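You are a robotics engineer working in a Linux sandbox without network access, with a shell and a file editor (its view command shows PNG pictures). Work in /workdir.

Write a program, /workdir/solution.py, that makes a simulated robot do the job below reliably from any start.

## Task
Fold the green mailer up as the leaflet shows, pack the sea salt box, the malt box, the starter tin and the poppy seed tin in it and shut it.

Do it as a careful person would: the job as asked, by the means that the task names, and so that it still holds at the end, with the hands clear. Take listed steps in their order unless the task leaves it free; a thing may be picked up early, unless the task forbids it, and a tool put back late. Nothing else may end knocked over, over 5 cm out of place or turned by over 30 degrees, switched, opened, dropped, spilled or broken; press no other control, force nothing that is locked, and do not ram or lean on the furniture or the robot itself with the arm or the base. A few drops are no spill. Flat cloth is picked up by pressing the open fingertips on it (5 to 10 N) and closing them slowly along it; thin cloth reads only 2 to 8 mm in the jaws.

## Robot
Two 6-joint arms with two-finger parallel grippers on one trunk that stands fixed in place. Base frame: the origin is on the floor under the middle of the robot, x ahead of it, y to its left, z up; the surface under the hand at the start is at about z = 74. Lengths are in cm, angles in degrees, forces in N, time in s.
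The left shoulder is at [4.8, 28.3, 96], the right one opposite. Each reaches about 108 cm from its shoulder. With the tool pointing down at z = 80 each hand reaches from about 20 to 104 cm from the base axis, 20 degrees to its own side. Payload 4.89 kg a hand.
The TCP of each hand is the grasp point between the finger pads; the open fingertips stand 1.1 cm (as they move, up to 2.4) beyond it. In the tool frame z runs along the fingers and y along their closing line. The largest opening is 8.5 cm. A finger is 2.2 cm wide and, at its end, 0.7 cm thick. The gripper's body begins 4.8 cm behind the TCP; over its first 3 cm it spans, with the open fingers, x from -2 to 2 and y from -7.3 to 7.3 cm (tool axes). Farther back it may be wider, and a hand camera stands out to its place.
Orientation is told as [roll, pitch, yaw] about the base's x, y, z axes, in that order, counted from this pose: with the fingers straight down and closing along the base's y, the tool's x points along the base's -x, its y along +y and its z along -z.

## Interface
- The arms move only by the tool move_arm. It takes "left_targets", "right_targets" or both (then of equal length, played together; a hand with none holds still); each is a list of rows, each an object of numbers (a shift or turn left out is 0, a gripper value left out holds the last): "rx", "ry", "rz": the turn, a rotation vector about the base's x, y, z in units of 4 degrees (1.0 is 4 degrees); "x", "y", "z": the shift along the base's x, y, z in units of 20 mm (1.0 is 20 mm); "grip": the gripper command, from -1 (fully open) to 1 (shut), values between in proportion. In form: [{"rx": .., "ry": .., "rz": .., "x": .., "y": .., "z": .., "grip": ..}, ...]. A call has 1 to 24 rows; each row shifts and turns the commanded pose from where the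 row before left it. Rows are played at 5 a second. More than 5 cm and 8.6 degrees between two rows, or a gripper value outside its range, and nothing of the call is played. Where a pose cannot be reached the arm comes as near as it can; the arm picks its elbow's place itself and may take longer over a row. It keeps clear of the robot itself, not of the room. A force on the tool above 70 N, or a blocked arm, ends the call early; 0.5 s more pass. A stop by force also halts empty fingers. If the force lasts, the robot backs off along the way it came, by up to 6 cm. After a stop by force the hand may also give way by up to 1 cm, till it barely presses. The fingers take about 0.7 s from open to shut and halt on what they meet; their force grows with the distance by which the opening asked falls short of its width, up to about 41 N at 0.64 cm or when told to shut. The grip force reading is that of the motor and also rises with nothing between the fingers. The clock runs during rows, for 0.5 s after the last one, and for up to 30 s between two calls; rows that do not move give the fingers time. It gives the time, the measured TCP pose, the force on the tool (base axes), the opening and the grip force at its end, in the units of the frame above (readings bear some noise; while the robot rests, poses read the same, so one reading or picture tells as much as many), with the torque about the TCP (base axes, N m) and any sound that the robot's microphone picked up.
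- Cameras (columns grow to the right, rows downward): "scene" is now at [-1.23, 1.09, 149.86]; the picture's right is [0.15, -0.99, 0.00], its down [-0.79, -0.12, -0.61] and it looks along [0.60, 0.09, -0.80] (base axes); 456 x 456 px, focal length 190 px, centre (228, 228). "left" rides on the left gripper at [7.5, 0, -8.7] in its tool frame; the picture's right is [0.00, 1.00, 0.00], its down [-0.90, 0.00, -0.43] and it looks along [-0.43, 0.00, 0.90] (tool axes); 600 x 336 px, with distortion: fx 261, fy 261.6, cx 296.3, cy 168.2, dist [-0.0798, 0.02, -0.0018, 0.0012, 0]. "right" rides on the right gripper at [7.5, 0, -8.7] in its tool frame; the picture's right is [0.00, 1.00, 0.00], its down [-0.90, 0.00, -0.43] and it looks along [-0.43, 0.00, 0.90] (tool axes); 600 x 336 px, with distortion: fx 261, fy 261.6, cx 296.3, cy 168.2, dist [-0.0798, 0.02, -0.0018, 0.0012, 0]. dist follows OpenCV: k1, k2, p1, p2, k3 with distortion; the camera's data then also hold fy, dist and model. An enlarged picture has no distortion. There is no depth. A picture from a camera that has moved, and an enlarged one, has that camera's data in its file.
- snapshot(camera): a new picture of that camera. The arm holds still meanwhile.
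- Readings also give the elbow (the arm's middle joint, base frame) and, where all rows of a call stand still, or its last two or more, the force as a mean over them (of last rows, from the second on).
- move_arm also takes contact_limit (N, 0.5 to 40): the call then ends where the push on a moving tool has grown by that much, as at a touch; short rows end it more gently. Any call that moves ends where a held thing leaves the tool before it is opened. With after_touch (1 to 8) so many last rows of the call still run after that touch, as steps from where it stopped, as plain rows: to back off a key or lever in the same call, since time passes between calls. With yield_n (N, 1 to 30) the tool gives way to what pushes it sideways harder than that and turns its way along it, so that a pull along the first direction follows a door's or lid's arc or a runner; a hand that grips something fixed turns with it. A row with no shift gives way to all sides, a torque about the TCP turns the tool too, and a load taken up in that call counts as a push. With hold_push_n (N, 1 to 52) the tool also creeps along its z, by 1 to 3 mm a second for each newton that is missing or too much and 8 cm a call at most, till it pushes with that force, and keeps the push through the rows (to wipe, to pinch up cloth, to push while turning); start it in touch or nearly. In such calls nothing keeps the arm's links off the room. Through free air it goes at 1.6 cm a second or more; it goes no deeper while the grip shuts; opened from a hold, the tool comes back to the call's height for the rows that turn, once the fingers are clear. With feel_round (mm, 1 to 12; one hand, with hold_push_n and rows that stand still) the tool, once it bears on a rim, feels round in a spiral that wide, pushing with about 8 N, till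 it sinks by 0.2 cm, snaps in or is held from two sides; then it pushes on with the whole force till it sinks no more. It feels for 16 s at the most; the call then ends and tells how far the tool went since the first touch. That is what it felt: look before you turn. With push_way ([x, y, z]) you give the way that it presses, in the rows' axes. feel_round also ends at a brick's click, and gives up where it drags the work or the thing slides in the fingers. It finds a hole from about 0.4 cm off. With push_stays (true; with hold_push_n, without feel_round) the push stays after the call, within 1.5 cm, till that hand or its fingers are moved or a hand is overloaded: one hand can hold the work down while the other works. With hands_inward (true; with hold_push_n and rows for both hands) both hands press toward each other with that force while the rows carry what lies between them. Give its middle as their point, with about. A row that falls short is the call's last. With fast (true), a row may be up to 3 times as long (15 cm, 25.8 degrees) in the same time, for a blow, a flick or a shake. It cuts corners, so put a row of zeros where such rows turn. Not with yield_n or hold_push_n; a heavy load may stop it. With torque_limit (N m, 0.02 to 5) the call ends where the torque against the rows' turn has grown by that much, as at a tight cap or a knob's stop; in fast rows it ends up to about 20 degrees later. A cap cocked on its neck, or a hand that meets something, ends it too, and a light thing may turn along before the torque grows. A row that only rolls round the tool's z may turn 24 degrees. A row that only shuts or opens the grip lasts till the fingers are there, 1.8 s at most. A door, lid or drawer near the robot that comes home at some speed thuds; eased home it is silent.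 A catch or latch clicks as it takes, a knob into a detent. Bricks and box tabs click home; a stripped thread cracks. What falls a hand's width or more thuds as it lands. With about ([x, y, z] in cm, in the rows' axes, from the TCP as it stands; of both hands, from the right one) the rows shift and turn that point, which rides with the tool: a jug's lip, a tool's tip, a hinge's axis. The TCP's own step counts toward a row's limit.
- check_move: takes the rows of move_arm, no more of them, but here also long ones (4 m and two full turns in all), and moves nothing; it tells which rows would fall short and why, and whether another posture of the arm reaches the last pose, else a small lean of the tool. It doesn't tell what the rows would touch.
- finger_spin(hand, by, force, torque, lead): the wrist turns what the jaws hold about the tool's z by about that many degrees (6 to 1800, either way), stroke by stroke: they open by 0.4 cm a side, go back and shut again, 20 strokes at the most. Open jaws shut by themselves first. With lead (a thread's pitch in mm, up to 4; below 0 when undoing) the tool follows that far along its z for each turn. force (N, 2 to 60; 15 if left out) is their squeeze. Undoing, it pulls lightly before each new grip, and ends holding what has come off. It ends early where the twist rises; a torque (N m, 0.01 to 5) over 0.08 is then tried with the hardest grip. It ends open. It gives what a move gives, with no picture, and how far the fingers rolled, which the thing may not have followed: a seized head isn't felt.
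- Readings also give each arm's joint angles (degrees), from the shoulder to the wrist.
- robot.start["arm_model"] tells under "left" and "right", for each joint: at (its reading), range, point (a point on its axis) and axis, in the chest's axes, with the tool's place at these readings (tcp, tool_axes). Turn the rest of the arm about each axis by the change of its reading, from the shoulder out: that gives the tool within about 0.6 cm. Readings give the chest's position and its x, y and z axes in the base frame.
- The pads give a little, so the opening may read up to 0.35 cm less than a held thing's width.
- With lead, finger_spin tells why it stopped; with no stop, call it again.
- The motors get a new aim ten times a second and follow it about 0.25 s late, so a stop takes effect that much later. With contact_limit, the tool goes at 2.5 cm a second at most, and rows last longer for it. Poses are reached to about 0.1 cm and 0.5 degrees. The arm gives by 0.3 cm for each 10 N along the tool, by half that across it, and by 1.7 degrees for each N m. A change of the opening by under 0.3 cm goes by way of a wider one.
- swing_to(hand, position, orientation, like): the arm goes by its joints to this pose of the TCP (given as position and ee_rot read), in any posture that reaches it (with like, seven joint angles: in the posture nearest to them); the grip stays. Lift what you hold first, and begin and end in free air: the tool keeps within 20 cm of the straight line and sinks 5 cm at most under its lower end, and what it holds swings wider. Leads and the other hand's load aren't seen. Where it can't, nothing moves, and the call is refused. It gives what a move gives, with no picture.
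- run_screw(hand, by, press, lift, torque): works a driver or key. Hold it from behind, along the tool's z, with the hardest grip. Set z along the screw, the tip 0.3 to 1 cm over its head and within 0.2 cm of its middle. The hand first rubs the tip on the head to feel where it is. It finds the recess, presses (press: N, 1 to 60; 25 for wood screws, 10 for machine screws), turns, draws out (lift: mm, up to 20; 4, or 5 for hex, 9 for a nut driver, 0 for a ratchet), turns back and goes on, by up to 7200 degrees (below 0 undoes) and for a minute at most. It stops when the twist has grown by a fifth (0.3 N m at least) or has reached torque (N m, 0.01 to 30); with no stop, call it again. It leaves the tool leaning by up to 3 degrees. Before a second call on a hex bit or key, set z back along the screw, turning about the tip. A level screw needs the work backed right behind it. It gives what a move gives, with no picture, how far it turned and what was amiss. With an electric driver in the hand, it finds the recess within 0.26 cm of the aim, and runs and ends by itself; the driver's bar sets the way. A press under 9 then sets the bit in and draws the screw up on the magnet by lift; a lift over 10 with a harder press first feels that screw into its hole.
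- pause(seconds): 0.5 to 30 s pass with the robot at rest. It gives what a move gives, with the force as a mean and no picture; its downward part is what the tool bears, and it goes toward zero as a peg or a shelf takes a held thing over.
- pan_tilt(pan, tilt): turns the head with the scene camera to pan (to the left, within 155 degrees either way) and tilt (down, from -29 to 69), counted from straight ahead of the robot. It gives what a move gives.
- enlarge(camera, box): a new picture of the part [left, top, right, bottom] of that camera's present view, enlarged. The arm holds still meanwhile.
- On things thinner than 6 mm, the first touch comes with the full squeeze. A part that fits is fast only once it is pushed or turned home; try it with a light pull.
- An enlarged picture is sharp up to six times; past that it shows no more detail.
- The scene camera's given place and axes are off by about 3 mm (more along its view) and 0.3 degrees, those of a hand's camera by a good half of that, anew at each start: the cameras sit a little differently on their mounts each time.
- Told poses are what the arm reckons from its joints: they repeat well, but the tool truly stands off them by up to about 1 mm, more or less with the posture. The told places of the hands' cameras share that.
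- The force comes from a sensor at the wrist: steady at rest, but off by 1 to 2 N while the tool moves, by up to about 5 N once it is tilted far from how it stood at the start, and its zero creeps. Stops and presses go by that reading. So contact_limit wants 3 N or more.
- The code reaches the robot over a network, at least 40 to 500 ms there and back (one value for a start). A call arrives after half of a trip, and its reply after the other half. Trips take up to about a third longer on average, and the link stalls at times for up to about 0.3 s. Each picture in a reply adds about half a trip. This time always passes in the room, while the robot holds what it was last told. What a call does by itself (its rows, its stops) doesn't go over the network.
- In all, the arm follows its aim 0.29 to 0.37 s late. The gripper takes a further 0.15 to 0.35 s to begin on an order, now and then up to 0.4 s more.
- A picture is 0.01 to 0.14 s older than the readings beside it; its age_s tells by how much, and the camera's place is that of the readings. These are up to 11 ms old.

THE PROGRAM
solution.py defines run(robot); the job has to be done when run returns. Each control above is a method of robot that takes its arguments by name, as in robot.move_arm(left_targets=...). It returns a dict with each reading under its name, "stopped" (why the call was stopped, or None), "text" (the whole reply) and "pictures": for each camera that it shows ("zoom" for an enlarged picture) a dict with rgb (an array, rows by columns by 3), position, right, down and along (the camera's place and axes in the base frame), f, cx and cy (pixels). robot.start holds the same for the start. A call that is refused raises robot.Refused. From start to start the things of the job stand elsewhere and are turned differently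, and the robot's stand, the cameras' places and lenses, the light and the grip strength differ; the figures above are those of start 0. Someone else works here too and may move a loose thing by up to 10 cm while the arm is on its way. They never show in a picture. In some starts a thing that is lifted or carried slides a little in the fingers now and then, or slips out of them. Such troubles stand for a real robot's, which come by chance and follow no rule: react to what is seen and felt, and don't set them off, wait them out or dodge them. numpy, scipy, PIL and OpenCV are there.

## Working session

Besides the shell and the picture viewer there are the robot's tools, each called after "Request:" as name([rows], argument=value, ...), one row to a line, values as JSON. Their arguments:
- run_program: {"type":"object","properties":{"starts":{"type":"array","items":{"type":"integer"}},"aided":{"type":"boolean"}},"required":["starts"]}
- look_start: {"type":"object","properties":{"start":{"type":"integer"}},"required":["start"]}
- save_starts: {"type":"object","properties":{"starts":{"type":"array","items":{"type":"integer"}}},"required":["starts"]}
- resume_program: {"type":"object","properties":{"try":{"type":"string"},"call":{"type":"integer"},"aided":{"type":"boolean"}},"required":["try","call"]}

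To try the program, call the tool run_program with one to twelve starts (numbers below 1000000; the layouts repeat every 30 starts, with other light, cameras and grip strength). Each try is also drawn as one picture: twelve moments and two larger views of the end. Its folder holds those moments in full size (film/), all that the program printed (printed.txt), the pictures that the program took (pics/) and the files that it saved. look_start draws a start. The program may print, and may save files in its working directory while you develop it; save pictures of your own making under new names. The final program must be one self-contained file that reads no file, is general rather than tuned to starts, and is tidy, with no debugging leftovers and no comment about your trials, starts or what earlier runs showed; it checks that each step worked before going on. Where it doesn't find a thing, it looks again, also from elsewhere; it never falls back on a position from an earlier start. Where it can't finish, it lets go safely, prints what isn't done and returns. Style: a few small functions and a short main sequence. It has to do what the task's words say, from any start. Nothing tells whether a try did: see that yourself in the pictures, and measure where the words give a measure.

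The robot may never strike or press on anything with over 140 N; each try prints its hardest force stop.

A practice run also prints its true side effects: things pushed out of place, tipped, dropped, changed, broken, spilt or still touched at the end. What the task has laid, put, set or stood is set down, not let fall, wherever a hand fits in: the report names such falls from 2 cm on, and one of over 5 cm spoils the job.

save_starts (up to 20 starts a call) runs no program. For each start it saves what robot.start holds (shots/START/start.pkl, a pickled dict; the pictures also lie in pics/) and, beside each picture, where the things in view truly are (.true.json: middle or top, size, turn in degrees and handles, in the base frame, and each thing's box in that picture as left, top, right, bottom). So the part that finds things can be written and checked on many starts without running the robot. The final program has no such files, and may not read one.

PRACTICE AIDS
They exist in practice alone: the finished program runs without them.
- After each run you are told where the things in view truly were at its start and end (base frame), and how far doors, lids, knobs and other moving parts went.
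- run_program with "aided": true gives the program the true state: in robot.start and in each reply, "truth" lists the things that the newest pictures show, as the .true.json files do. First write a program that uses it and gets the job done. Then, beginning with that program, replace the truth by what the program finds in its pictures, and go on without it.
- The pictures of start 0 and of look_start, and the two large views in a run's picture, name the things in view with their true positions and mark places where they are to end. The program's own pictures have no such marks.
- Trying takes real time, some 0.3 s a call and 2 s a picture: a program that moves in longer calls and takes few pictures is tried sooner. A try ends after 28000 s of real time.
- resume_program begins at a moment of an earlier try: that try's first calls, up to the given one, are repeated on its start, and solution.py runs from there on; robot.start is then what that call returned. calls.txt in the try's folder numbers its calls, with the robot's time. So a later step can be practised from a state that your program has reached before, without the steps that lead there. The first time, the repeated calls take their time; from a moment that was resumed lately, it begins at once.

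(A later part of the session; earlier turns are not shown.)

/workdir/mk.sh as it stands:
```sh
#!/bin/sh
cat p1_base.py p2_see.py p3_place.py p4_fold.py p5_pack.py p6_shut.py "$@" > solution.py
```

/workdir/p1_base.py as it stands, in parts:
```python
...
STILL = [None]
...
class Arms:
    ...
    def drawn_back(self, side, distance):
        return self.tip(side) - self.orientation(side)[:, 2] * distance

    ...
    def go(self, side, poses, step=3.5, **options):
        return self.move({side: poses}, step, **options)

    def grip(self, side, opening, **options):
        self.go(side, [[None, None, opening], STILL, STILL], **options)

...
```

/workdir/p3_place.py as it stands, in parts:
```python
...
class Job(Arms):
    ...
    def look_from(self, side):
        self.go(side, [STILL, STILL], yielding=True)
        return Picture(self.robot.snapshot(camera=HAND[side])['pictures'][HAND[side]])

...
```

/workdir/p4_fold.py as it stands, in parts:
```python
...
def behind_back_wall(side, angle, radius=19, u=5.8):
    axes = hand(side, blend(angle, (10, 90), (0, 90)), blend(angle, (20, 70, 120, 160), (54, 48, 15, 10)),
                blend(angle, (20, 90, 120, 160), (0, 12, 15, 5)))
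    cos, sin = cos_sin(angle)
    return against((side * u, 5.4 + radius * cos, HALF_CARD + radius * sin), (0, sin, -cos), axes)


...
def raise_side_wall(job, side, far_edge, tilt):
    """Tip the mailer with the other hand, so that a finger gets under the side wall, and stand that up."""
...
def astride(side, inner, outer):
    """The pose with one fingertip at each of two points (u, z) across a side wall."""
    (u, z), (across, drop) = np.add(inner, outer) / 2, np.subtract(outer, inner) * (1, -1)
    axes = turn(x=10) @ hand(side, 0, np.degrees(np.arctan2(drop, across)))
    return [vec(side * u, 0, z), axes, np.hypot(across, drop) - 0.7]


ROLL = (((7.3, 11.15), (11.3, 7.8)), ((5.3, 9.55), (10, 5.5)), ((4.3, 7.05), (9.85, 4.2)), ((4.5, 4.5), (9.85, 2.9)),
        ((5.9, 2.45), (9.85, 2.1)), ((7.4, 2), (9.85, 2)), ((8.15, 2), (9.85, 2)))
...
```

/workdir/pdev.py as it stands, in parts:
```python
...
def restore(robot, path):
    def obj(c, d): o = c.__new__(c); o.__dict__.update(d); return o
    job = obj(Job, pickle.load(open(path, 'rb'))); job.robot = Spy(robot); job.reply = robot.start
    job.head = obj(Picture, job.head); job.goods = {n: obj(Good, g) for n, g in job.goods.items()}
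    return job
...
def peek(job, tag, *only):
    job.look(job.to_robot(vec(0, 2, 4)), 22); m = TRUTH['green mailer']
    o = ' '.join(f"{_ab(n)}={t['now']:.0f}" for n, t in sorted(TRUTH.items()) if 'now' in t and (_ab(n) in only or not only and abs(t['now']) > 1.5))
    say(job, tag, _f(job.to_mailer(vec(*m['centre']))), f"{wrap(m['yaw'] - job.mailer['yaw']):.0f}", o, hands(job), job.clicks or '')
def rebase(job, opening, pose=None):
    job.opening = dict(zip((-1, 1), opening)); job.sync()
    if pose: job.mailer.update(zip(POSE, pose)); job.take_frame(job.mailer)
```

```bash
cd /workdir && cat p3_place.py
```

```text
# ---------------------------------------------------------------- the table and what is on it

TABLE = 74.0
POSE = {'x': 2, 'y': 2, 'yaw': 6}


class Job(Arms):
    """The robot with what it knows of the mailer, the goods and the table."""

    def __init__(self, robot):
        super().__init__(robot)
        self.head = Picture(robot.snapshot(camera='scene')['pictures']['scene'])
        self.correction = np.eye(3), np.zeros(3)
        self.mailer = self.edge = self.bare = self.tall = None
        self.goods = {}

    def look(self, point, radius):
        """An enlarged picture from the head, round a point in the robot's frame."""
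        half = self.head.lens[0, 0] * radius / ((point - self.head.place) @ self.head.axes[2])
        middle = np.clip(self.head.project(point), half, vec(*self.head.rgb.shape[1::-1]) - half)
        box = [int(value) for value in (*middle - half, *middle + half)]
        return Picture(self.robot.enlarge(camera='scene', box=box)['pictures']['zoom'], self.correction)

    def look_from(self, side):
        self.go(side, [STILL, STILL], yielding=True)
        return Picture(self.robot.snapshot(camera=HAND[side])['pictures'][HAND[side]])

    def reaches(self, side, pose):
        rows, _ = self.rows(side, [pose])
        return 'would fall short' not in self.robot.check_move(**{HAND[side] + '_targets': rows})['text']

    def take_frame(self, mailer):
        self.origin, self.axes = vec(mailer['x'], mailer['y'], TABLE), turn(z=mailer['yaw'])

    def park(self):
        """Take both hands up and out of the head's view."""
        self.move({side: [np.maximum(self.tip(side), (-99, -99, 14)),
                          [self.to_mailer(vec(54, -46 * side, TABLE + 20)), tool(), 0]] for side in HAND}, 4.5)


def views_from_above(job):
    """Pictures of the table from the hands' cameras, for what the head does not show."""
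    for side in HAND:
        for x, y in ((68, 32), (88, 30), (78, 22)):
            job.go(side, [[job.to_mailer(vec(x, -y * side, TABLE + 26)), tool(), 0]], 4.5)
            yield job.look_from(side)
        job.park()


def locate_blank(job):
    """Find the flat blank anywhere on the table."""
    job.park()
    for picture in chain([job.look(vec(80, 0, TABLE), 42)], views_from_above(job)):
        guess = search_mailer(picture, blank_about(vec(80, 0, TABLE), 0), np.arange(-180, 180, 4))
        if guess:
            job.mailer, found = fit_mailer(picture, guess, POSE)
            if sum(found.values()) > 150:
                return
    raise Trouble('the flat mailer was not found')


def calibrate(job):
    """Find the table's edge, and correct the head's camera by two opposite views from a hand."""
    for _ in range(3):
        locate_blank(job)
        before, fits, edges = job.mailer, [], []
        side = 1 if pivot(before)[1] < 0 else -1
        above = job.to_mailer(vec(min(pivot(before)[0], 76), pivot(before)[1], TABLE + 22))
        for way in (side, -side):
            job.go(side, [[above, tool()], [above + (7 * way, 0, 0), tool(90 - 90 * way)]], 4.5)
            picture = job.look_from(side)
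            fits.append(fit_mailer(picture, before, POSE, span=24)[0])
            edges.append(find_table_edge(picture, TABLE, 0))
        locate_blank(job)
        if all(edges) and apart(before, job.mailer) < 0.4 and apart(*fits) < 1.5:
            x, y, yaw = (np.mean([fit[key] for fit in fits]) for key in POSE)
            spin = turn(z=yaw - before['yaw'])
            job.correction = spin, vec(x, y, 0) - spin @ (before['x'], before['y'], 0)
            job.edge = np.mean(edges, axis=0)
            return
    raise Trouble("the table's edge was not found")


def apart(first, second):
    """Roughly how far the mailer has moved between two poses."""
    shift = np.hypot(first['x'] - second['x'], first['y'] - second['y'])
    return shift + 0.15 * abs(wrap(first['yaw'] - second['yaw']))


def edge_x(job, y):
    return job.edge[0] - y * np.tan(np.radians(job.edge[1]))


def survey(job, names):
    """Find the named goods on the table, and return the pictures of it."""
    pictures = [job.look(vec(82, y, TABLE), 33) for y in (27, -27)]
    missing = set(names)
    for group in chain([pictures], ([picture] for picture in views_from_above(job))):
        for name in sorted(missing):
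            seen = [find_good(picture, name, TABLE, vec(82, job.mailer['y'], TABLE), 58) for picture in group]
            seen = [good for good in seen if good and -2 < good.centre[0] - job.edge[0] < 48]
            if seen:
                job.goods[name] = min(seen, key=lambda good: good.misfit)
                missing.remove(name)
        if not missing:
            return pictures
    raise Trouble('not found: ' + ', '.join(sorted(missing)))


def map_table(job, pictures):
    """Mark where the wood is bare but for the job's things, and where other things may stand up."""
    job.bare, job.tall = np.zeros((2, *GRID.shape[:2]), bool)
    for picture in pictures:
        red, yellow = tints(cv2.GaussianBlur(picture.rgb, (0, 0), 1))
        own = outlines(job.mailer) + [good.corners for good in job.goods.values()]
        own = draw(red.shape, [hull(picture.project(corners)) for corners in own])
        bare = (abs(red - 0.115) < 0.075) & (abs(yellow - 0.21) < 0.1) | (cv2.dilate(own, np.ones((13, 13))) > 0)
        other = cv2.morphologyEx(np.uint8(~bare), cv2.MORPH_OPEN, np.ones((7, 7)))
        coloured = cv2.morphologyEx(other & (np.hypot(red, yellow) > 0.12), cv2.MORPH_OPEN, np.ones((7, 7)))
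        job.bare |= sample(1 - other, picture.project(GRID + (0, 0, TABLE))) > 0
        for height in (3, 4.5, 6):
            job.tall |= sample(coloured, picture.project(GRID + (0, 0, TABLE + height))) > 0
    behind_edge = GRID[..., 0] - edge_x(job, GRID[..., 1])
    job.bare &= behind_edge > 0
    job.tall &= behind_edge > 5


def distance_to(mask):
    return cv2.distanceTransform(np.uint8(mask == 0), cv2.DIST_L2, 5) * CELL


# ---------------------------------------------------------------- handling the goods

GRIP_HEIGHT = 0.55
CARRY_HEIGHT = 3.5


def obstacles(job, but):
    """Points on everything that a hand should keep clear of, in the mailer's frame."""
    points = [GRID[job.tall] + (0, 0, TABLE + height) for height in (2, 4, 6.5)]
    points += [EDGES[name][0] @ axes.T + shift for name, (axes, shift) in frames(job.mailer).items()]
    points += [(good.corners + np.roll(good.corners, shift, 0)) / 2
               for name, good in job.goods.items() if name != but for shift in (0, 2, 4)]
    points = job.to_mailer(np.concatenate(points))
    return points[points[:, 2] > 0.6]


def clearance(points, pose):
    """About how near the gripper comes to any of the points."""
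    point, axes, opening = pose
    x, y, depth = ((points - point) @ axes * (1, 1, -1)).T
    half, links = opening / 2, 6.1 + opening / 8.5
    wide = blend(depth, (0, 0.6, 3.8, 4.2, 8, 10.5, 12, 21),
                 (half + 0.7, half + 1.25, half + 1.25, half + 2.6, links, links, 3.7, 5))
    ahead = blend(depth, (3.8, 6, 9, 10, 14, 17), (1.1, 1.9, 1.9, 9.3, 9.3, 5))
    behind = blend(depth, (3.8, 6, 9, 10), (1.1, 1.9, 1.9, 5))
    return np.max([abs(y) - wide, x - ahead, -x - behind, -depth], axis=0).min(initial=9)


def leaning(bearing, lean):
    """Pads upright, the camera toward the bearing and the wrist leaning that way too."""
    return turn(z=bearing + 90) @ tool(-90, 0, -lean)


def side_of(job, name):
    return 1 if job.to_mailer(job.goods[name].centre)[0] > 0 else -1


def grip_point(job, good):
    return job.to_mailer(good.centre) + (0, 0, good.size[2] / 2 - 1.9 + GRIP_HEIGHT)


def choose_grasp(job, side, good):
    """The bearing, lean and width of the best grasp; one across the narrow side suits the tray."""
    points, point, options = obstacles(job, good.name), grip_point(job, good), []
    along = good.yaw - np.degrees(np.arctan2(job.axes[1, 0], job.axes[0, 0]))
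    is_round = good.size[0] == good.size[1]
    for offset in range(0, 360, 15 if is_round else 90):
        bearing, width = wrap(along + offset + 90) - 90, good.size[1 if offset % 180 == 0 else 0]
        for lean in (8, 18):
            room = min(clearance(points, [point, leaning(bearing, lean), width + 2.2]), 1.5)
            cost = 0.9 * (width > good.size[1]) - room + abs(bearing + 90) / 400 + lean / 100
            if abs(bearing + 90) < 105 and room > -0.3:
                options.append((cost, bearing, lean, width))
    for _, bearing, lean, width in sorted(options):
        if job.reaches(side, [point + (0, 0.5, 0), leaning(bearing, lean), width + 2.2]):
            return bearing, lean, width
    raise Trouble(f'the {good.name} lies where it cannot be gripped')


def travel(job, side, pose, **options):
    """Go to a pose over the table, round the outside of the mailer if that stands up."""
    start, end = job.tip(side), pose[0]
    ways = []
    if np.linalg.norm((end - start)[:2]) > 6 or np.linalg.norm(turn_between(job.orientation(side), pose[1])) > 45:
        height = max(end[2], min(start[2], 9), CARRY_HEIGHT)
        first, last = vec(*start[:2], max(start[2], height)), vec(*end[:2], height)
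        out, back = (vec(side * max(side * u, 25 if job.mailer.get('back') else 0), v, z) for u, v, z in (first, last))
        ways = [first, out, [None, leaning(-90, 8)], back, [None, *pose[1:]], last]
    return job.go(side, ways + [pose], **options)


def pick_up(job, side, name):
    """Grip a thing after a close look at it. Returns the grasp, or None if it is lost or missed."""
    height = 9
    for _ in range(6):
        good = job.goods[name]
        bearing, lean, width = grasp = choose_grasp(job, side, good)
        axes = leaning(bearing, lean)
        travel(job, side, [grip_point(job, good) - height * axes[:, 2], axes, width + 2.2])
        seen = find_good(job.look_from(side), name, good.centre[2] - good.size[2] / 2, good.centre, 14)
        if seen is None and height == 9:
            return None
        job.goods[name] = seen or good
        steady = seen and np.linalg.norm(seen.centre - good.centre) < 0.7
        if steady and height < 9:
            break
        height = 3.8 if seen else 9
    else:
        return None
    point = grip_point(job, seen)
    job.go(side, [point - 2.5 * axes[:, 2], point], 0.6, contact_limit=6)
    if job.tip(side)[2] < point[2] + 0.4:
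        job.grip(side, 0)
        if abs(job.width(side) - width + 0.15) < 0.5:
            return grasp
        job.grip(side, width + 2.2)
    job.go(side, [job.drawn_back(side, 9)])
    return None


def put_down(job, side, point, width):
    """Lower what the hand holds till it stands, let go and draw back. False if it was lost."""
    stopped = job.width(side) < width - 1 or job.go(side, [point - (0, 0, 0.7)], 0.3, carrying=True, contact_limit=4)
    held = job.width(side) > width - 1
    job.grip(side, width + 0.6, yielding=True)
    job.go(side, [job.drawn_back(side, 9)])
    return held and bool(stopped)


def free_spot(job, side, name, needed):
    """The nearest place to set a thing down, away from the area that is needed."""
    others = [hull(on_grid(good.corners)) for key, good in job.goods.items() if key != name]
    room = np.min([distance_to(needed) - 5, distance_to(~job.bare) - 5, distance_to(job.tall) - 8.5,
                   distance_to(draw(GRID.shape, others)) - 6, 90 - GRID[..., 0],
                   side * job.to_mailer(GRID)[..., 0] - 15], axis=0)
    way = np.linalg.norm((GRID - job.goods[name].centre)[..., :2], axis=-1)
    best = (np.minimum(room, 0.5) - way / 40).argmax()
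    check(room.flat[best] > -2.5, f'there is no room to set the {name} aside')
    return job.to_mailer(GRID.reshape(-1, 3)[best] + (0, 0, TABLE))


def set_aside(job, side, name, grasp, needed):
    """Put the held thing down on free table, a box with its long side toward the robot."""
    _, lean, width = grasp
    good, spot = job.goods[name], free_spot(job, side, name, needed) + (0, 0, GRIP_HEIGHT)
    bearing = -90 + 70 * side if width > good.size[1] else -90
    if not travel(job, side, [spot + (0, 0, 2), leaning(bearing, lean), 0], carrying=True):
        put_down(job, side, spot, width)


# ---------------------------------------------------------------- sliding the blank into place

OVERHANG = 7.0   # from the middle of the base to the table's edge, when the folding begins
DRAW_IN = 5.0    # how far the mailer is moved on to the table once its front wall stands
FRONT_CORNER = {side: vec(14 * side, -5.55, 0) for side in HAND}
BACK_CORNER = {side: vec(14 * side, 5.55, 0) for side in HAND}
FLAP_CORNER = {side: vec(8.2 * side, 21.5, 0) for side in HAND}


def pivot(mailer):
    """The middle of the smallest circle round the flat blank."""
    return vec(mailer['x'], mailer['y'], TABLE) + turn(z=mailer['yaw']) @ (0, 4.6, 0)


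def blank_about(point, yaw):
    x, y, _ = point - turn(z=yaw) @ (0, 4.6, 0)
    return {'x': x, 'y': y, 'z': TABLE, 'yaw': yaw}


def corner_point(blank, corner, offset=(1.4, 1.1)):
    """Where a fingertip stands in one of the blank's inner corners, in the robot's frame."""
    return vec(blank['x'], blank['y'], TABLE) + turn(z=blank['yaw']) @ (corner + np.sign(corner) * (*offset, 0))


def stroke(blank, shift, spin):
    count = int(max(abs(spin) / 5, np.linalg.norm(shift) / 2)) + 1
    return [blank_about(pivot(blank) + part * shift, blank['yaw'] + part * spin)
            for part in np.linspace(0, 1, count + 1)]


def strain(job, blank, corners, shifts):
    """For each shift of the blank along x, how badly the fingertips would stand in these corners."""
    left, right = tips = [corner_point(blank, corner) for corner in corners]
    out_of_reach = [np.hypot(x + shifts - 6, y + 42 * side) - 89.5 for side, (x, y, _) in zip(HAND, tips)]
    off_the_table = [edge_x(job, y) - 0.6 - x - shifts for x, y, _ in tips]
    slant = np.degrees(np.arctan2(right[0] - left[0], left[1] - right[1]))
    return (3 * np.maximum(out_of_reach, 0) ** 2 + 0.5 * np.maximum(off_the_table, 0) ** 2).sum(0) \
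        + 0.05 * max(abs(slant) - 50, 0) ** 2


def plan_turn(job, blank, goal):
    """The first stroke of the easiest way to turn the blank square, at pairs of opposite corners."""
    wanted, ahead = wrap(goal['yaw'] - blank['yaw']), pivot(goal) + (4, 0, 0) - pivot(blank)
    way, shifts = int(np.sign(wanted)), np.arange(-30, 30, 0.25)
    pairs = [(BACK_CORNER[-way], FRONT_CORNER[way]), *((FRONT_CORNER[side], FLAP_CORNER[-side]) for side in HAND)]
    pairs += [pair[::-1] for pair in pairs]
    poses = stroke(blank, vec(0, np.clip(ahead[1], -0.07 * abs(wanted), 0.07 * abs(wanted)), 0), wanted)
    strains = np.array([[strain(job, pose, pair, shifts) for pair in pairs] for pose in poses])
    effort = vec(*(1, 0.1, 0.1) * 2)[:, None, None] * (shifts[:, None] - shifts) ** 2
    going_on = strains + np.maximum(ahead[0] - shifts, 0.1 * (shifts - ahead[0]))
    best = going_on.copy()
    for step in reversed(range(len(poses) - 1)):
        going_on[step] = strains[step] + (effort + best[step + 1][:, None]).min(2)
        best[step] = np.minimum(going_on[step], strains[step] + 10 + going_on[step].min(0))
    shift = np.abs(shifts).argmin()
    pair = going_on[0, :, shift].argmin()
    for step in range(1, len(poses)):
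        shift = (effort[pair, shift] + best[step, pair]).argmin()
        poses[step]['x'] += shifts[shift]
        if best[step, pair, shift] < going_on[step, pair, shift]:
            break
    return pairs[pair], poses[:step + 1]


def plan_stroke(job, blank, goal):
    """Two corners for the left and the right fingertip, and the poses through which they take the blank.

    The blank is either pushed straight at two like corners or turned at two opposite ones. It is
    never driven by the edges of both ears, between which the fingers would wedge and buckle it.
    """
    wanted, axes = wrap(goal['yaw'] - blank['yaw']), turn(z=goal['yaw'])
    u, v, _ = (pivot(goal) - pivot(blank)) @ axes
    if abs(wanted) > np.clip(2.5 * abs(v), 2.5, 20):
        return plan_turn(job, blank, goal)
    corners = BACK_CORNER if v < 0 else FRONT_CORNER
    return (corners[-1], corners[1]), stroke(blank, axes @ (np.clip(u, -abs(v), abs(v)), v, 0), wanted)


def in_place(blank, goal):
    _, v, _ = vec(blank['x'] - goal['x'], blank['y'] - goal['y'], 0) @ turn(z=goal['yaw'])
    return abs(v) < 0.6 and abs(wrap(blank['yaw'] - goal['yaw'])) < 3


def plan_slide(job, goal):
    """All the poses that the blank is to pass through."""
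    poses = [job.mailer]
    for _ in range(6):
        if not in_place(poses[-1], goal):
            poses += plan_stroke(job, poses[-1], goal)[1]
    return poses


def area_round(mailer, *boxes):
    """The part of the table under boxes that are given by half width, half depth and middle v."""
    boxes = [BRICK[[0, 2, 6, 4]] * (width, depth, 0) + (0, v, 0) for width, depth, v in boxes]
    return draw(GRID.shape, [on_grid(box @ turn(z=mailer['yaw']).T + (mailer['x'], mailer['y'], 0)) for box in boxes])


def area_needed(poses):
    """The part of the table that the blank sweeps, and that the folding takes at its last pose."""
    swept = draw(GRID.shape, [on_grid(corners) for pose in poses for corners in outlines(pose)])
    return swept | area_round(poses[-1], (19, 20, 8), (23, 8.5, DRAW_IN / 2), (26, 2, DRAW_IN))


def in_the_way(job, needed):
    room = distance_to(needed)
    return [name for name, good in job.goods.items() if sample(room, on_grid(good.corners)[None]).min() < 1.2]


def choose_goal(job):
    """The place at the table's edge with the most room for the hands and the fewest goods in the way."""
    options, tall = [], distance_to(job.tall)
    for y in range(-10, 11, 2):
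        goal = {'x': edge_x(job, y) + OVERHANG, 'y': y, 'z': TABLE, 'yaw': job.edge[1] - 90}
        poses = plan_slide(job, goal)
        ends = on_grid(vec(goal['x'] + DRAW_IN, poses[-1]['y'], 0) + np.outer((-1, 1), (0, 30, 0)))
        cramped = max(0, 10 - sample(tall, ends[None]).min())
        cost = cramped + len(in_the_way(job, area_needed(poses))) + abs(poses[-1]['y']) / 8
        options.append((cost + abs(poses[-1]['y'] - y) / 4, y, goal))
    return min(options)[2]


def slide_blank(job, corners, poses):
    """Stand a fingertip on the table in each of two corners, and push the blank through its poses.

    The fingers push with their narrow sides, as their backs tend to climb on the card.
    """
    (u, v, _), at_flap = corners[0], max(corner[1] for corner in corners) > 20
    across = at_flap and u * v * (poses[-1]['yaw'] - poses[0]['yaw']) > 0
    tip, camera = (vec(1.1, 0.65), 0) if across else (vec(0.65, 1.1), 90)
    camera += 180 * (abs(wrap(poses[len(poses) // 2]['yaw'] + camera)) < 90)
    play = (0.3, 0.3) if at_flap else (0.65, 0)

    def at(side, blank, gap, height):
        point = corner_point(blank, corners[side > 0], tip + gap) + (0, 0, height)
        return [job.to_mailer(point), job.axes.T @ turn(z=blank['yaw']) @ tool(camera), 0]

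    job.move({side: [at(side, poses[0], 1.2, height) for height in (7, 2.5)] for side in HAND}, 4)
    now, found = fit_mailer(job.look(pivot(poses[0]), 28), poses[0], POSE, span=8)
    if sum(found.values()) < 100 or apart(now, poses[0]) > 0.6:
        return
    height = {}
    for side in HAND:
        job.go(side, [at(side, poses[0], 1.2, 0.6)], 0.5, contact_limit=5)
        touched = job.go(side, [at(side, poses[0], 1.2, -0.35)], 0.12, contact_limit=4)
        height[side] = 0.04 + (job.tip(side)[2] if touched else 0.05)
        if height[side] > 0.26:
            return
        job.go(side, [at(side, poses[0], 1.2, height[side])])
    job.move({side: [at(side, pose, play, height[side]) for pose in poses + poses[-1:]]
              + [at(side, poses[-1], 1, height[side] + 0.1)] for side in HAND}, 1, contact_limit=12)


def place_blank(job):
    """Clear the goods from its way and bring the blank square to the table's edge, front wall overhanging."""
    calibrate(job)
    goal = None
    for _ in range(16):
        locate_blank(job)
        map_table(job, survey(job, COLOURS))
        goal = goal or choose_goal(job)
        job.take_frame(goal)
        needed = area_needed(plan_slide(job, goal))
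        for name in in_the_way(job, needed)[:1]:
            side = side_of(job, name)
            grasp = pick_up(job, side, name)
            if grasp:
                set_aside(job, side, name, grasp, needed)
            break
        else:
            if in_place(job.mailer, goal):
                return job.take_frame(job.mailer)
            slide_blank(job, *plan_stroke(job, job.mailer, goal))
    raise Trouble("the flat mailer could not be brought to the table's edge")
```

```bash
cd /workdir && cat p5_pack.py p6_shut.py pdev.py; cat g1.py
```

```text
# ---------------------------------------------------------------- packing

def choose_slot(job, side, good, packed):
    """The lowest place in the tray where a thing stands firmly and the fingers have room."""
    v, u = np.mgrid[-6:6:0.1, -9:9:0.1]
    heights = np.full(u.shape, 2 * HALF_CARD)
    for corners in (job.to_mailer(job.goods[name].corners) for name in packed):
        heights = np.maximum(heights, corners[:, 2].max() * draw(u.shape, [hull((corners[:, :2] + (9, 6)) * 10)]))

    def area(across, along):
        return np.ones((int(10 * along) | 1, int(10 * across) | 1))

    length, width, _ = good.size
    level = np.maximum(cv2.dilate(heights, area(width + 0.3, length + 0.3)),
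                       cv2.dilate(heights, area(width + 2.6, 2.4)) - 0.3)
    unsteady = cv2.erode(heights, area(1.6, 1.6)) < level - 0.4
    cramped = (abs(u) > np.where(level < 1, 2.85, 3.35)) | (abs(v - 0.4) > 1.5)
    best = (level + 5 * unsteady + 99 * cramped - 0.1 * side * u + 0.3 * abs(v - 0.4)).argmin()
    return vec(u.flat[best], v.flat[best], level.flat[best])


def carry_in(job, side, grasp, slot):
    """Take the held thing low over the table, then over the side wall and down into its place."""
    _, lean, width = grasp
    point = slot + (0, 0, GRIP_HEIGHT)
    over_the_wall = [vec(17 * side, -1, 7.8), vec(slot[0], slot[1] - 0.6, 7.8), point + (0, -0.1, 0.9)]
    stopped = travel(job, side, [vec(17 * side, -1, CARRY_HEIGHT), leaning(-90, lean), 0], carrying=True)
    if not (stopped or job.width(side) < width - 1 or job.go(side, over_the_wall, 2.5, carrying=True)):
        put_down(job, side, point, width)


def find_in_tray(job, side, name):
    """Look into the tray for a thing, from one place after another."""
    job.go(side, [np.maximum(job.tip(side), (-99, -99, 10))])
    for u, v in ((2, 0.5), (0, 3)):
        job.go(side, [[vec(side * u, v, 11), leaning(-90, 8), 8.5]])
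        picture = job.look_from(side)
        seen = [find_good(picture, name, TABLE + level, job.to_robot(vec(0, 0, level)), 9) for level in (0.3, 2.2)]
        seen = [good for good in seen if good and np.all(abs(job.to_mailer(good.centre)) < (8, 5, 5))]
        if seen:
            return min(seen, key=lambda good: good.misfit)
    return None


def pack_good(job, name, packed):
    for _ in range(6):
        observe(job)
        survey(job, [name])
        side = side_of(job, name)
        grasp = pick_up(job, side, name)
        good = job.goods[name]
        if grasp and grasp[2] > good.size[1]:
            set_aside(job, side, name, grasp, area_round(job.mailer, (19, 20, 8)))
        elif grasp:
            carry_in(job, side, grasp, choose_slot(job, side, good, packed))
            inside = find_in_tray(job, side, name)
            if inside:
                job.goods[name] = inside
                return stand_by(job, [side])
        travel(job, side, [vec(27 * side, -8, 14), hand(side), 0])
    raise Trouble(f'the {name} could not be packed')


def pack_goods(job):
    """Stand the boxes on the tray's floor and the tins on the boxes."""
    packed = []
    for name in COLOURS:
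        pack_good(job, name, packed)
        packed.append(name)


# ---------------------------------------------------------------- shutting

def on_lid(tilt, u, inward, along):
    """A point given from the lid's hinge, when the lid leans forward by tilt."""
    return vec(u, 5.95, 6.22) + turn(x=tilt) @ (0, -inward, along)


def round_lid(side, u, inner, outer, along, out=54, tilt=-5):
    """The pose with one fingertip before the lid and one behind it, coming in from the side."""
    return [on_lid(tilt, side * u, (inner + outer) / 2, along), turn(x=tilt) @ hand(side, 90, out), max(0, inner - outer)]


def behind_wing(side, angle):
    """One finger turns the wing in, while the other goes behind the lid to squeeze against."""
    (cos, sin), radius = cos_sin(angle), blend(angle, (100, 170), (3.6, 2.8))
    inner = radius * sin - 0.2 * cos - blend(angle, (80, 100), (0.7, 0))
    outer = blend(angle, (40, 75, 120, 160), (min(inner, 1.5), -1, -0.8, -0.15))
    return round_lid(side, 8.2 + radius * cos + blend(angle, (0, 60), (0, 0.75)) + 0.15 * sin, inner, outer, 5.7)


def fold_wing(job, side, beyond):
    point, axes, _ = behind_wing(side, -10)
    job.go(side, [[point + (7 * side, 0, 4), axes, 0], point + (4 * side, 2, 2), point + (0, 1.5, 0)])
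    job.go(side, [behind_wing(side, angle) for angle in range(-10, beyond + 1, 10)], 1.2)


def fold_wings(job):
    """Fold both wings in, and keep hold of the lid and its right wing."""
    job.go(-1, [[vec(-24, 2, 22), hand(-1, 90, 45), 5], round_lid(-1, 13, 2.5, -2.5, 14.5, 45),
                round_lid(-1, 5.2, 2.5, -2.5, 6.8, 45)])
    pinch(job, -1, 0.3)
    fold_wing(job, 1, 170)
    pinch(job, 1, 0.7)
    job.grip(-1, 4)
    job.go(-1, [job.drawn_back(-1, 11)])
    fold_wing(job, -1, 160)
    job.go(-1, [behind_wing(-1, angle) for angle in range(160, 74, -10)], 1.2)
    job.go(-1, [job.drawn_back(-1, 6)])
    job.mailer.update({('wing', -1): 88, ('wing', 1): 172})
    check(observe(job, ('wing', -1))[0] > 75, 'the left wing does not stay in')


def behind_flap(tilt, angle):
    (cos, sin), radius = cos_sin(tilt + angle), blend(angle, (60, 104), (3.8, 3))
    axes = hand(-1, 0, 25, blend(tilt + angle, (50, 160), (-5, -35)))
    return against(on_lid(tilt, 4.5, 0, 10.45) + radius * vec(0, -sin, cos), (0, cos, sin), axes)


def behind_lid(tilt):
    cos, sin = cos_sin(tilt)
    return against(on_lid(tilt, -1, 0, 8.5), (0, cos, sin), hand(-1, 0, 25, -5))


def shut_lid(job):
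    """Lower the lid with one hand while the other tucks the flap in, then press it home."""
    def holding(tilt):
        return round_lid(1, 6.2, 0.55, -0.15, 5.7, tilt=tilt)[:2]

    job.go(1, [holding(tilt) for tilt in range(0, 51, 10)], 1)
    point, axes, _ = behind_flap(50, -10)
    job.go(-1, [[vec(-20, -2, 22), axes, 0], point + (0, 1, 3), point])
    job.go(-1, [behind_flap(50, angle) for angle in (*range(0, 121, 10), 125)], 1)
    tilts = range(53, 66, 3)
    job.move({-1: [behind_flap(tilt, 125) for tilt in tilts], 1: [holding(tilt) for tilt in tilts]}, 1)
    job.go(-1, [job.tip(-1) + (0, -2.5, 1), job.tip(-1) + (0, -2, 5.5), behind_lid(52), behind_lid(64)], 1.5)
    job.grip(1, 1.6)
    job.go(1, [job.drawn_back(1, 9)], 1.5)
    job.go(-1, [behind_lid(tilt) for tilt in range(66, 91, 3)], 1)
    job.go(-1, [job.tip(-1) - (0, 0, 1.5)], 0.2, contact_limit=6)
    job.go(-1, [job.tip(-1) + (0, 0, 5)], 0.5)
    stand_by(job)
    job.mailer.update({'back': 90, 'front': 85, 'lid': 91, 'flap': 88, ('wing', 1): 100})
    observe(job)

# ================================================================ development only
import functools, pickle
def _f(a, n=1): return '[' + ' '.join(f'{x:.{n}f}' for x in np.ravel(a)) + ']'
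TRUTH = {}
_ab = lambda n: 'LID' if n == 'lid' else ''.join(w[0] for w in n.split()).upper()
class Spy:
    def __init__(s, r): s.r = r; s.start = r.start; s.Refused = r.Refused; s.n = 0; s.clock = 0
    def __getattr__(s, k):
        def call(**kw):
            out = getattr(s.r, k)(**kw); s.n += 1; s.clock = out.get('clock', s.clock)
            for t in out.get('truth') or []: TRUTH[t['name'].replace('green mailer ', '')] = t
            if k == 'move_arm' and ('short' in out['text'] or 'reach' in out['text']): print('   text:', [l[:260] for l in out['text'].split('\n') if 'short' in l or 'reach' in l])
            st = out.get('stopped')
            if st and 'as much as was asked' not in st: print('   stop:', st[:150])
            return out
        return call
def say(job, tag, *more):
    print(f'{job.robot.clock:.0f}s #{job.robot.n}', tag, *more)
def hands(job):
    return ' '.join(f"{HAND[s][0]}{_f(job.tip(s, True))} F{_f(job.force(s), 0)} w{job.width(s):.1f}" for s in HAND)
def truth(job):
    m = TRUTH.get('green mailer')
    if not m or not job.mailer: return ''
    e = (vec(job.mailer['x'], job.mailer['y'], 0) - m['centre']) @ job.axes
    return f"err {_f(e[:2], 2)} {wrap(job.mailer['yaw'] - m['yaw']):.1f} | " + ' '.join(f"{_ab(n)}={t['now']:.0f}" for n, t in sorted(TRUTH.items()) if 'now' in t and abs(t['now']) > 1.5 and 'stamp' not in n)
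def pose_of(m): return _f([m['x'], m['y'], m['yaw']])
def after(name, text):
    f = globals().get(name)
    if f is None: return
    def g(job, *a, **k):
        r = f(job, *a, **k); t = text(job, r, *a)
        if t is not None: say(job, name, t)
        return r
    globals()[name] = g
def good_err(job, n):
    g = job.goods[n]; t = TRUTH.get(n)
    return f"{n[:4]}{_f(g.centre[:2], 0)}m{g.misfit:.2f}" + (f" e{_f((g.centre - t['centre'])[:2])}" if t else '') + ('!' if g.size[2] > 2 else '')
after('calibrate', lambda j, r: f"edge {_f(j.edge, 2)} corr {_f(j.correction[0] @ (75, 0, 0) + j.correction[1] - (75, 0, 0), 2)}")
after('choose_goal', lambda j, r: pose_of(r) + ' from ' + pose_of(j.mailer) + ' ' + truth(j) + ' '.join(good_err(j, n) for n in j.goods))
after('slide_blank', lambda j, r, c, p: f"{_f(np.array(c)[:, :2], 0)} from {pose_of(j.mailer)} to {pose_of(p[-1])} {hands(j)} {j.reply['stopped'] and 'STOPPED'}")
after('pick_up', lambda j, r, s, n: f"{r and _f(r)} w{j.width(s):.2f} {good_err(j, n)}")
after('put_down', lambda j, r, s, p, w: f"{r} {_f(p)}")
after('place_blank', lambda j, r: pose_of(j.mailer) + ' ' + truth(j))
def _nm(k): return k if isinstance(k, str) else 'LR'[k[1] > 0] + _ab(k[0])
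def _true(keys):
    full = lambda k: {'back': 'back wall', 'front': 'front wall', 'flap': 'tuck flap'}.get(k, k) if isinstance(k, str) else HAND[k[1]] + ' ' + {'outer': 'outer wall', 'wing': 'lid wing'}.get(k[0], k[0])
    return [TRUTH.get(full(k), {}).get('now', np.nan) for k in keys]
def _err(job):
    m = TRUTH.get('green mailer')
    if not m: return pose_of(job.mailer)
    e = (vec(job.mailer['x'], job.mailer['y'], 0) - m['centre']) @ job.axes
    return f"{pose_of(job.mailer)} e{_f(e[:2])}{wrap(job.mailer['yaw'] - m['yaw']):.0f}"
after('observe', lambda j, r, *k: _err(j) + ''.join(f' {_nm(a)}={b:.0f}/{c:.0f}' for a, b, c in zip(k, r, _true(k))))
after('roll_side_wall', lambda j, r, s: f'clicks {j.clicks}')
after('choose_slot', lambda j, r, *a: _f(r))
after('find_in_tray', lambda j, r, s, n: r and f"{_f(j.to_mailer(r.centre))} m{r.misfit:.2f} " + (f"e{_f(r.centre - TRUTH[n]['centre'])}" if n in TRUTH else ''))
after('shut_lid', lambda j, r: truth(j))
def save(job, tag):
    d = {k: v for k, v in job.__dict__.items() if k not in ('robot', 'reply')}
    d['head'] = job.head.__dict__; d['goods'] = {n: g.__dict__ for n, g in job.goods.items()}
    pickle.dump(d, open(f'job_{tag}.pkl', 'wb')); say(job, 'SAVED', tag)
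def restore(robot, path):
    def obj(c, d): o = c.__new__(c); o.__dict__.update(d); return o
    job = obj(Job, pickle.load(open(path, 'rb'))); job.robot = Spy(robot); job.reply = robot.start
    job.head = obj(Picture, job.head); job.goods = {n: obj(Good, g) for n, g in job.goods.items()}
    return job
STEPS = 'place_blank fold_back_wall fold_front_wall fold_side_walls pack_goods fold_wings shut_lid'.split()
def steps(job, first=0, last=99):
    try:
        for name in STEPS[first:last]:
            globals()[name](job); save(job, name)
    except Trouble as t:
        say(job, 'TROUBLE', t, hands(job)); job.look(job.to_robot(vec(0, 5, 4)), 26); print(truth(job))
def peek(job, tag, *only):
    job.look(job.to_robot(vec(0, 2, 4)), 22); m = TRUTH['green mailer']
    o = ' '.join(f"{_ab(n)}={t['now']:.0f}" for n, t in sorted(TRUTH.items()) if 'now' in t and (_ab(n) in only or not only and abs(t['now']) > 1.5))
    say(job, tag, _f(job.to_mailer(vec(*m['centre']))), f"{wrap(m['yaw'] - job.mailer['yaw']):.0f}", o, hands(job), job.clicks or '')
def rebase(job, opening, pose=None):
    job.opening = dict(zip((-1, 1), opening)); job.sync()
    if pose: job.mailer.update(zip(POSE, pose)); job.take_frame(job.mailer)
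ip=np.interp
def sides(s): return ('right','left') if s>0 else ('left','right')
def bpt(a,r=19.0,u=5.8):
    R=tool(ip(a,(10,90),(-90,0)),ip(a,(20,70,120,160),(54,48,15,10)),ip(a,(20,90,120,160),(0,12,15,5)))
    c,s=cs(a); return [against((u,5.4+r*c,0.15+r*s),(0,s,-c),R),R]
def back_wall(b):
    pt=bpt
    R=pt(0)[1]
    b.move(left=[[(-3,-11.2,6),tool(-90,-10,0),0],(-3,-11.2,1)],right=[[(14,23.7,8),R,0],(11,23.7,2.4)])
    b.go('left',[against((-3,-11.2,-0.5),(0,0,1),b.ori('left'),0)],0.3); b.look('seesaw')
    b.go('right',[(5.8,23.7,2.4)],2)
    b.go('left',[(-3,-11.2,1),(-3,-11,5),[(-1,-0.5,6),tool(-90,0,-38),8],(-1,-0.5,2.6)],2)
    b.press('left',14); b.look('held')
    b.go('right',[pt(a) for a in range(15,116,5)],2); b.look(115)
    b.go('right',[pt(a) for a in range(105,44,-10)],2); b.look('rel')
    b.release('left')
    b.go('left',[[(-17.5,0,4),tool(180,-30,0),6.5],(-17.5,0,1.9)]); b.press('left',18); b.look('side hold',frame=True)
    b.go('right',[pt(a,u=ip(a,(100,120),(5.8,0))) for a in range(45,126,5)]+[pt(122,5.2,0),pt(135,5.2,0)],2); b.look(135,('left','right'))
    b.go('right',[pt(a,5.2,0) for a in range(140,171,5)],0.25,contact_limit=8); b.st('touch'); b.look('touch',('left','right'))
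    crease_back(b,pt)
def crease_back(b,pt):
    b.go('right',[b.tip('right')+(0,-0.5,-1.3)],0.25,loose=True)
    for k in range(12):
        _,v,z=b.tip('right',False); a=np.degrees(np.arctan2(z-0.15,v-5.3)+np.arcsin(0.46/np.hypot(z-0.15,v-5.3)))
        print(f'{a:.1f}:{np.linalg.norm(b.force("right")):.0f}N',end=' ')
        if a>158: break
        b.go('right',[b.tip('right')+(0,-0.1,-0.28),[None]],0.15,loose=True)
    b.st('crease'); b.look('crease',('left','right'))
    b.go('right',[pt(a,5.2,0) for a in range(150,119,-10)]+[pt(120,19,0),pt(100),pt(85),pt(70)],2); b.look('rel')
    b.go('right',[b.tip('right')+(14,0,0)])
def front_wall(b):
    def pt(a,r=4.8):
        R=tool(-90,10,ip(a,(60,120),(-30,-15)))
        c,s=cs(a); return [vec(5,-5.4-r*c-0.15*s,0.15+r*s-0.15*c)+R[:,0]*1.1,R]
    b.release('left')
    b.move(left=[(-17,-2,6),[(-15,-3,6),tool(-90,-25,-16),0],(-4,-2,4),(-4,0.8,1.9)],right=[(21,-5,12),[(5,-15,6),pt(0)[1]],(5,-15,-2)])
    b.press('left',16)
    b.go('right',[pt(-20,5)]+[pt(a) for a in range(-10,111,10)]+[pt(112)],1.5); b.look(112)
    b.go('right',[pt(a) for a in range(105,44,-10)],1.5)
    b.go('right',[b.tip('right')+(0,-2,4),(9,-8,12)])
    pinch_front(b,1); b.release('left')
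    b.go('left',[b.tip('left')+(0,-1,0),b.back('left',9)+(-3,-1,0),(-22,-2,12)])
    b.go('right',[b.tip('right')+(0,6,0)],1); b.look('shift',frame=True)
def pinch_front(b,s):
    h=sides(s)[0]; R=tool(90-90*s,10*s,0)
    b.go(h,[[(6.3*s,-6.4,11),R,6.5],(5*s,-6.4,3.6)])
    b.go(h,[[(5*s,-5.4,3.6),R,1.5],[None,None,0],[None],[None],[None]],0.4); b.st('pinch')
def ear(b,s,e):
    h=sides(s)[0]
    def pt(a):
        c,n=cs(a); r=3.7 if e>0 else 3.4
        R=tool(-90,s*ip(a,(130,165),(50,43)),ip(a,(0,60,110,165),(10,-10,-12,-28))) if e>0 else tool(-90,50*s,ip(a,(0,70,130,165),(-10,0,0,8)))
        return [against((s*(9+r*c),e*(5.4-r*n),2.1),(s*n,e*c,0),R),R,0]
    a0=-40 if e>0 else -10
    q,R,_=pt(a0)
    b.go(h,[[q+(6*s,3*e,5),R,0],q+(2*s,2.5*e,0),q+(0,1.5*e,0)])
    b.go(h,[pt(a) for a in range(a0,161,10)]+[pt(165)],1.5); b.look('ear')
    b.go(h,[pt(a) for a in range(155,64,-15)],1.5)
    b.go(h,[b.tip(h)+(7*s,0,3)]); b.look('rel')
def jaws(s,inner,outer,lv=-10):
    (a,y),(c,z)=inner,outer
    R=rot('x',-lv)@tool(-90,s*np.degrees(np.arctan2(y-z,c-a)))
    return [vec(s*(a+c)/2,0,(y+z)/2),R,np.hypot(c-a,y-z)-0.7]
def cpt(s,a):
    c,n=cs(a); R=tool(-90,s*ip(a,(0,90),(45,40)),ip(a,(30,90),(0,-10)))
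    return [against((s*(9.33+11.2*c),0,0.15+11.2*n),(s*n,0,-c),R),R,0]
def side_up(b,s,pivot=22,tilt=7):
    h,g=sides(s); R=tool(-90,45*s,0)
    q,Q=b.tip(g),b.ori(g); T=rot('y',-tilt*s); p=vec(-pivot*s,0,0)
    b.move(1.5,**{g:[[p+T@(q-p),T@Q]],h:[[(27*s,0,6),R,0]]})
    b.go(h,[(26*s,0,1.0),(20.5*s,0,1.0)],1.5)
    b.go(g,[[q,Q]],0.7)
    b.go(h,[cpt(s,a) for a in (10,20,30,40,50,60,70,80,90,95)],2); b.look(95)
def roll(b,s):
    h,g=sides(s)
    for tag,i,o in ((30,(7.3,11.15),(11.3,7.8)),(60,(5.3,9.55),(10.0,5.5)),(90,(4.3,7.05),(9.85,4.2)),(120,(4.5,4.5),(9.85,2.9)),(150,(5.9,2.45),(9.85,2.1)),(170,(7.4,2.0),(9.85,2.0)),(180,(8.15,2.0),(9.85,2.0))):
        b.go(h,[jaws(s,i,o),[None]],0.6)
        if tag>140: b.look(tag)
    b.go(h,[[None,None,0],[None],[None],[None]]); b.st('shut'); b.look('shut',('scene',h))
    b.go(h,[[None,None,3],[None],[None]],loose=True); b.look('open')
    b.go(h,[b.back(h,7),[None,None,0],(8.9*s,-0.5,7.5)])
    b.go(h,[(8.9*s,-0.5,5.5)],0.2,contact_limit=12); b.st('top'); b.look('top')
    b.go(h,[(8.9*s,-0.5,8.5)])
def unpinch(b,h):
    b.go(h,[[None,None,3],[None],[None]]); b.go(h,[b.back(h,7)])
def pinch_side(b,s):
    h=sides(s)[0]; R=tool(-90,0,-10)
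    b.go(h,[[(9*s,-1,8.5),R,3],(9*s,0,3.5)]); b.go(h,[[None,None,0],[None],[None],[None]])
```

```bash
cd /workdir && cat runs/062_start0/printed.txt | cut -c1-220; cat > main.py <<'EOF'
def run(robot):
    job=restore(robot,'/workdir/runs/061_start0/job_fold_front_wall.pkl'); rebase(job,(0,0),(71.6,-2.8,-87))
    K='BW','RBE','RFE','ROW','RWT','RIW','LID'
    side=1
    point, axes, _ = behind_back_wall(side, 72, 8.5)
    job.go(side, [[point + (12 * side, 0, 2), axes, 0], point + (6*side,0,0), point]); peek(job,'behind',*K)
    for a in (90,95,99):
        job.go(side, [behind_back_wall(side, a, 8.5)], 0.7); peek(job,a,*K)
    job.go(side, [point, point + (12 * side, 0, 2)]); peek(job,'nudged',*K)
    raise_side_wall(job, 1, far_edge=22, tilt=7); peek(job,'up',*K)
    for i,(inner, outer) in enumerate(ROLL):
        job.go(1,[astride(1, inner, outer), STILL],0.6)
        if i>1: peek(job,i,*K)
    job.grip(1,0); peek(job,'shut',*K); job.look_from(1)
    job.grip(1,2,yielding=True); peek(job,'2',*K)
    job.grip(1,3,yielding=True); peek(job,'3',*K)
    job.go(1, [job.drawn_back(1, 7)]); peek(job,'up',*K)
EOF
./mk.sh pdev.py main.py
```

```text
299s #5 up [-0.0 -0.1 0.2] 0 BW=83 RBE=89 RFE=89 RIW=5 ROW=89 RWT=6 l[-5.0 -5.5 3.5] F[-1 0 1] w0.3 r[9.0 0.0 11.4] F[-2 0 2] w0.0 
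305s #9 2 [-0.0 -0.1 0.2] 0 BW=83 RBE=90 RFE=90 RIW=26 ROW=90 RWT=62 l[-5.0 -5.5 3.5] F[-1 1 -0] w0.3 r[7.1 0.0 5.6] F[-1 0 4] w5.6 
307s #11 3 [0.1 -0.1 0.2] 0 BW=82 RBE=90 RFE=90 RIW=53 ROW=90 RWT=68 l[-5.0 -5.5 3.5] F[-0 1 1] w0.3 r[7.2 0.1 3.8] F[-2 -1 3] w4.9 
   stop: stopped in row 4 (right hand): the held thing left the tool; the commanded pose is now the measured one
311s #14 4 [-0.0 -0.1 0.2] 0 BW=82 RBE=89 RFE=89 RIW=85 ROW=88 RWT=66 l[-5.0 -5.5 3.5] F[-2 -1 0] w0.3 r[7.9 0.0 2.3] F[1 1 1] w3.3 
314s #16 5 [-0.0 -0.1 0.2] 0 BW=82 RBE=89 RFE=90 RIW=106 ROW=90 RWT=64 l[-5.0 -5.5 3.5] F[-1 -0 0] w0.3 r[8.7 0.0 2.1] F[1 0 0] w1.7 
316s #18 6 [-0.0 -0.1 0.2] 0 BW=82 RBE=90 RFE=90 RIW=115 ROW=90 RWT=65 l[-5.0 -5.5 3.5] F[-1 0 1] w0.3 r[9.0 0.0 2.0] F[1 -1 1] w0.9 
323s #20 shut [-0.0 -0.1 0.2] 0 BW=82 RBE=90 RFE=90 RIW=116 ROW=90 RWT=64 l[-5.0 -5.5 3.5] F[-1 1 0] w0.3 r[9.0 0.0 2.1] F[1 -1 1] w0.9 
327s #24 2 [0.1 -0.1 0.2] 0 BW=82 RBE=89 RFE=90 RIW=110 ROW=90 RWT=61 l[-5.0 -5.5 3.5] F[2 1 1] w0.3 r[9.0 0.0 2.1] F[-1 -1 1] w1.9 
329s #26 3 [0.1 -0.1 0.2] 0 BW=82 RBE=89 RFE=89 RIW=106 ROW=89 RWT=59 l[-5.0 -5.5 3.5] F[1 1 0] w0.3 r[9.0 0.0 2.0] F[-1 -1 0] w3.0 
331s #28 up [-0.0 -0.1 0.2] 0 BW=82 RBE=80 RFE=86 RIW=69 ROW=50 RWT=37 l[-5.0 -5.5 3.5] F[-0 1 1] w0.3 r[9.0 -1.2 8.9] F[-1 -1 0] w3.0 
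```

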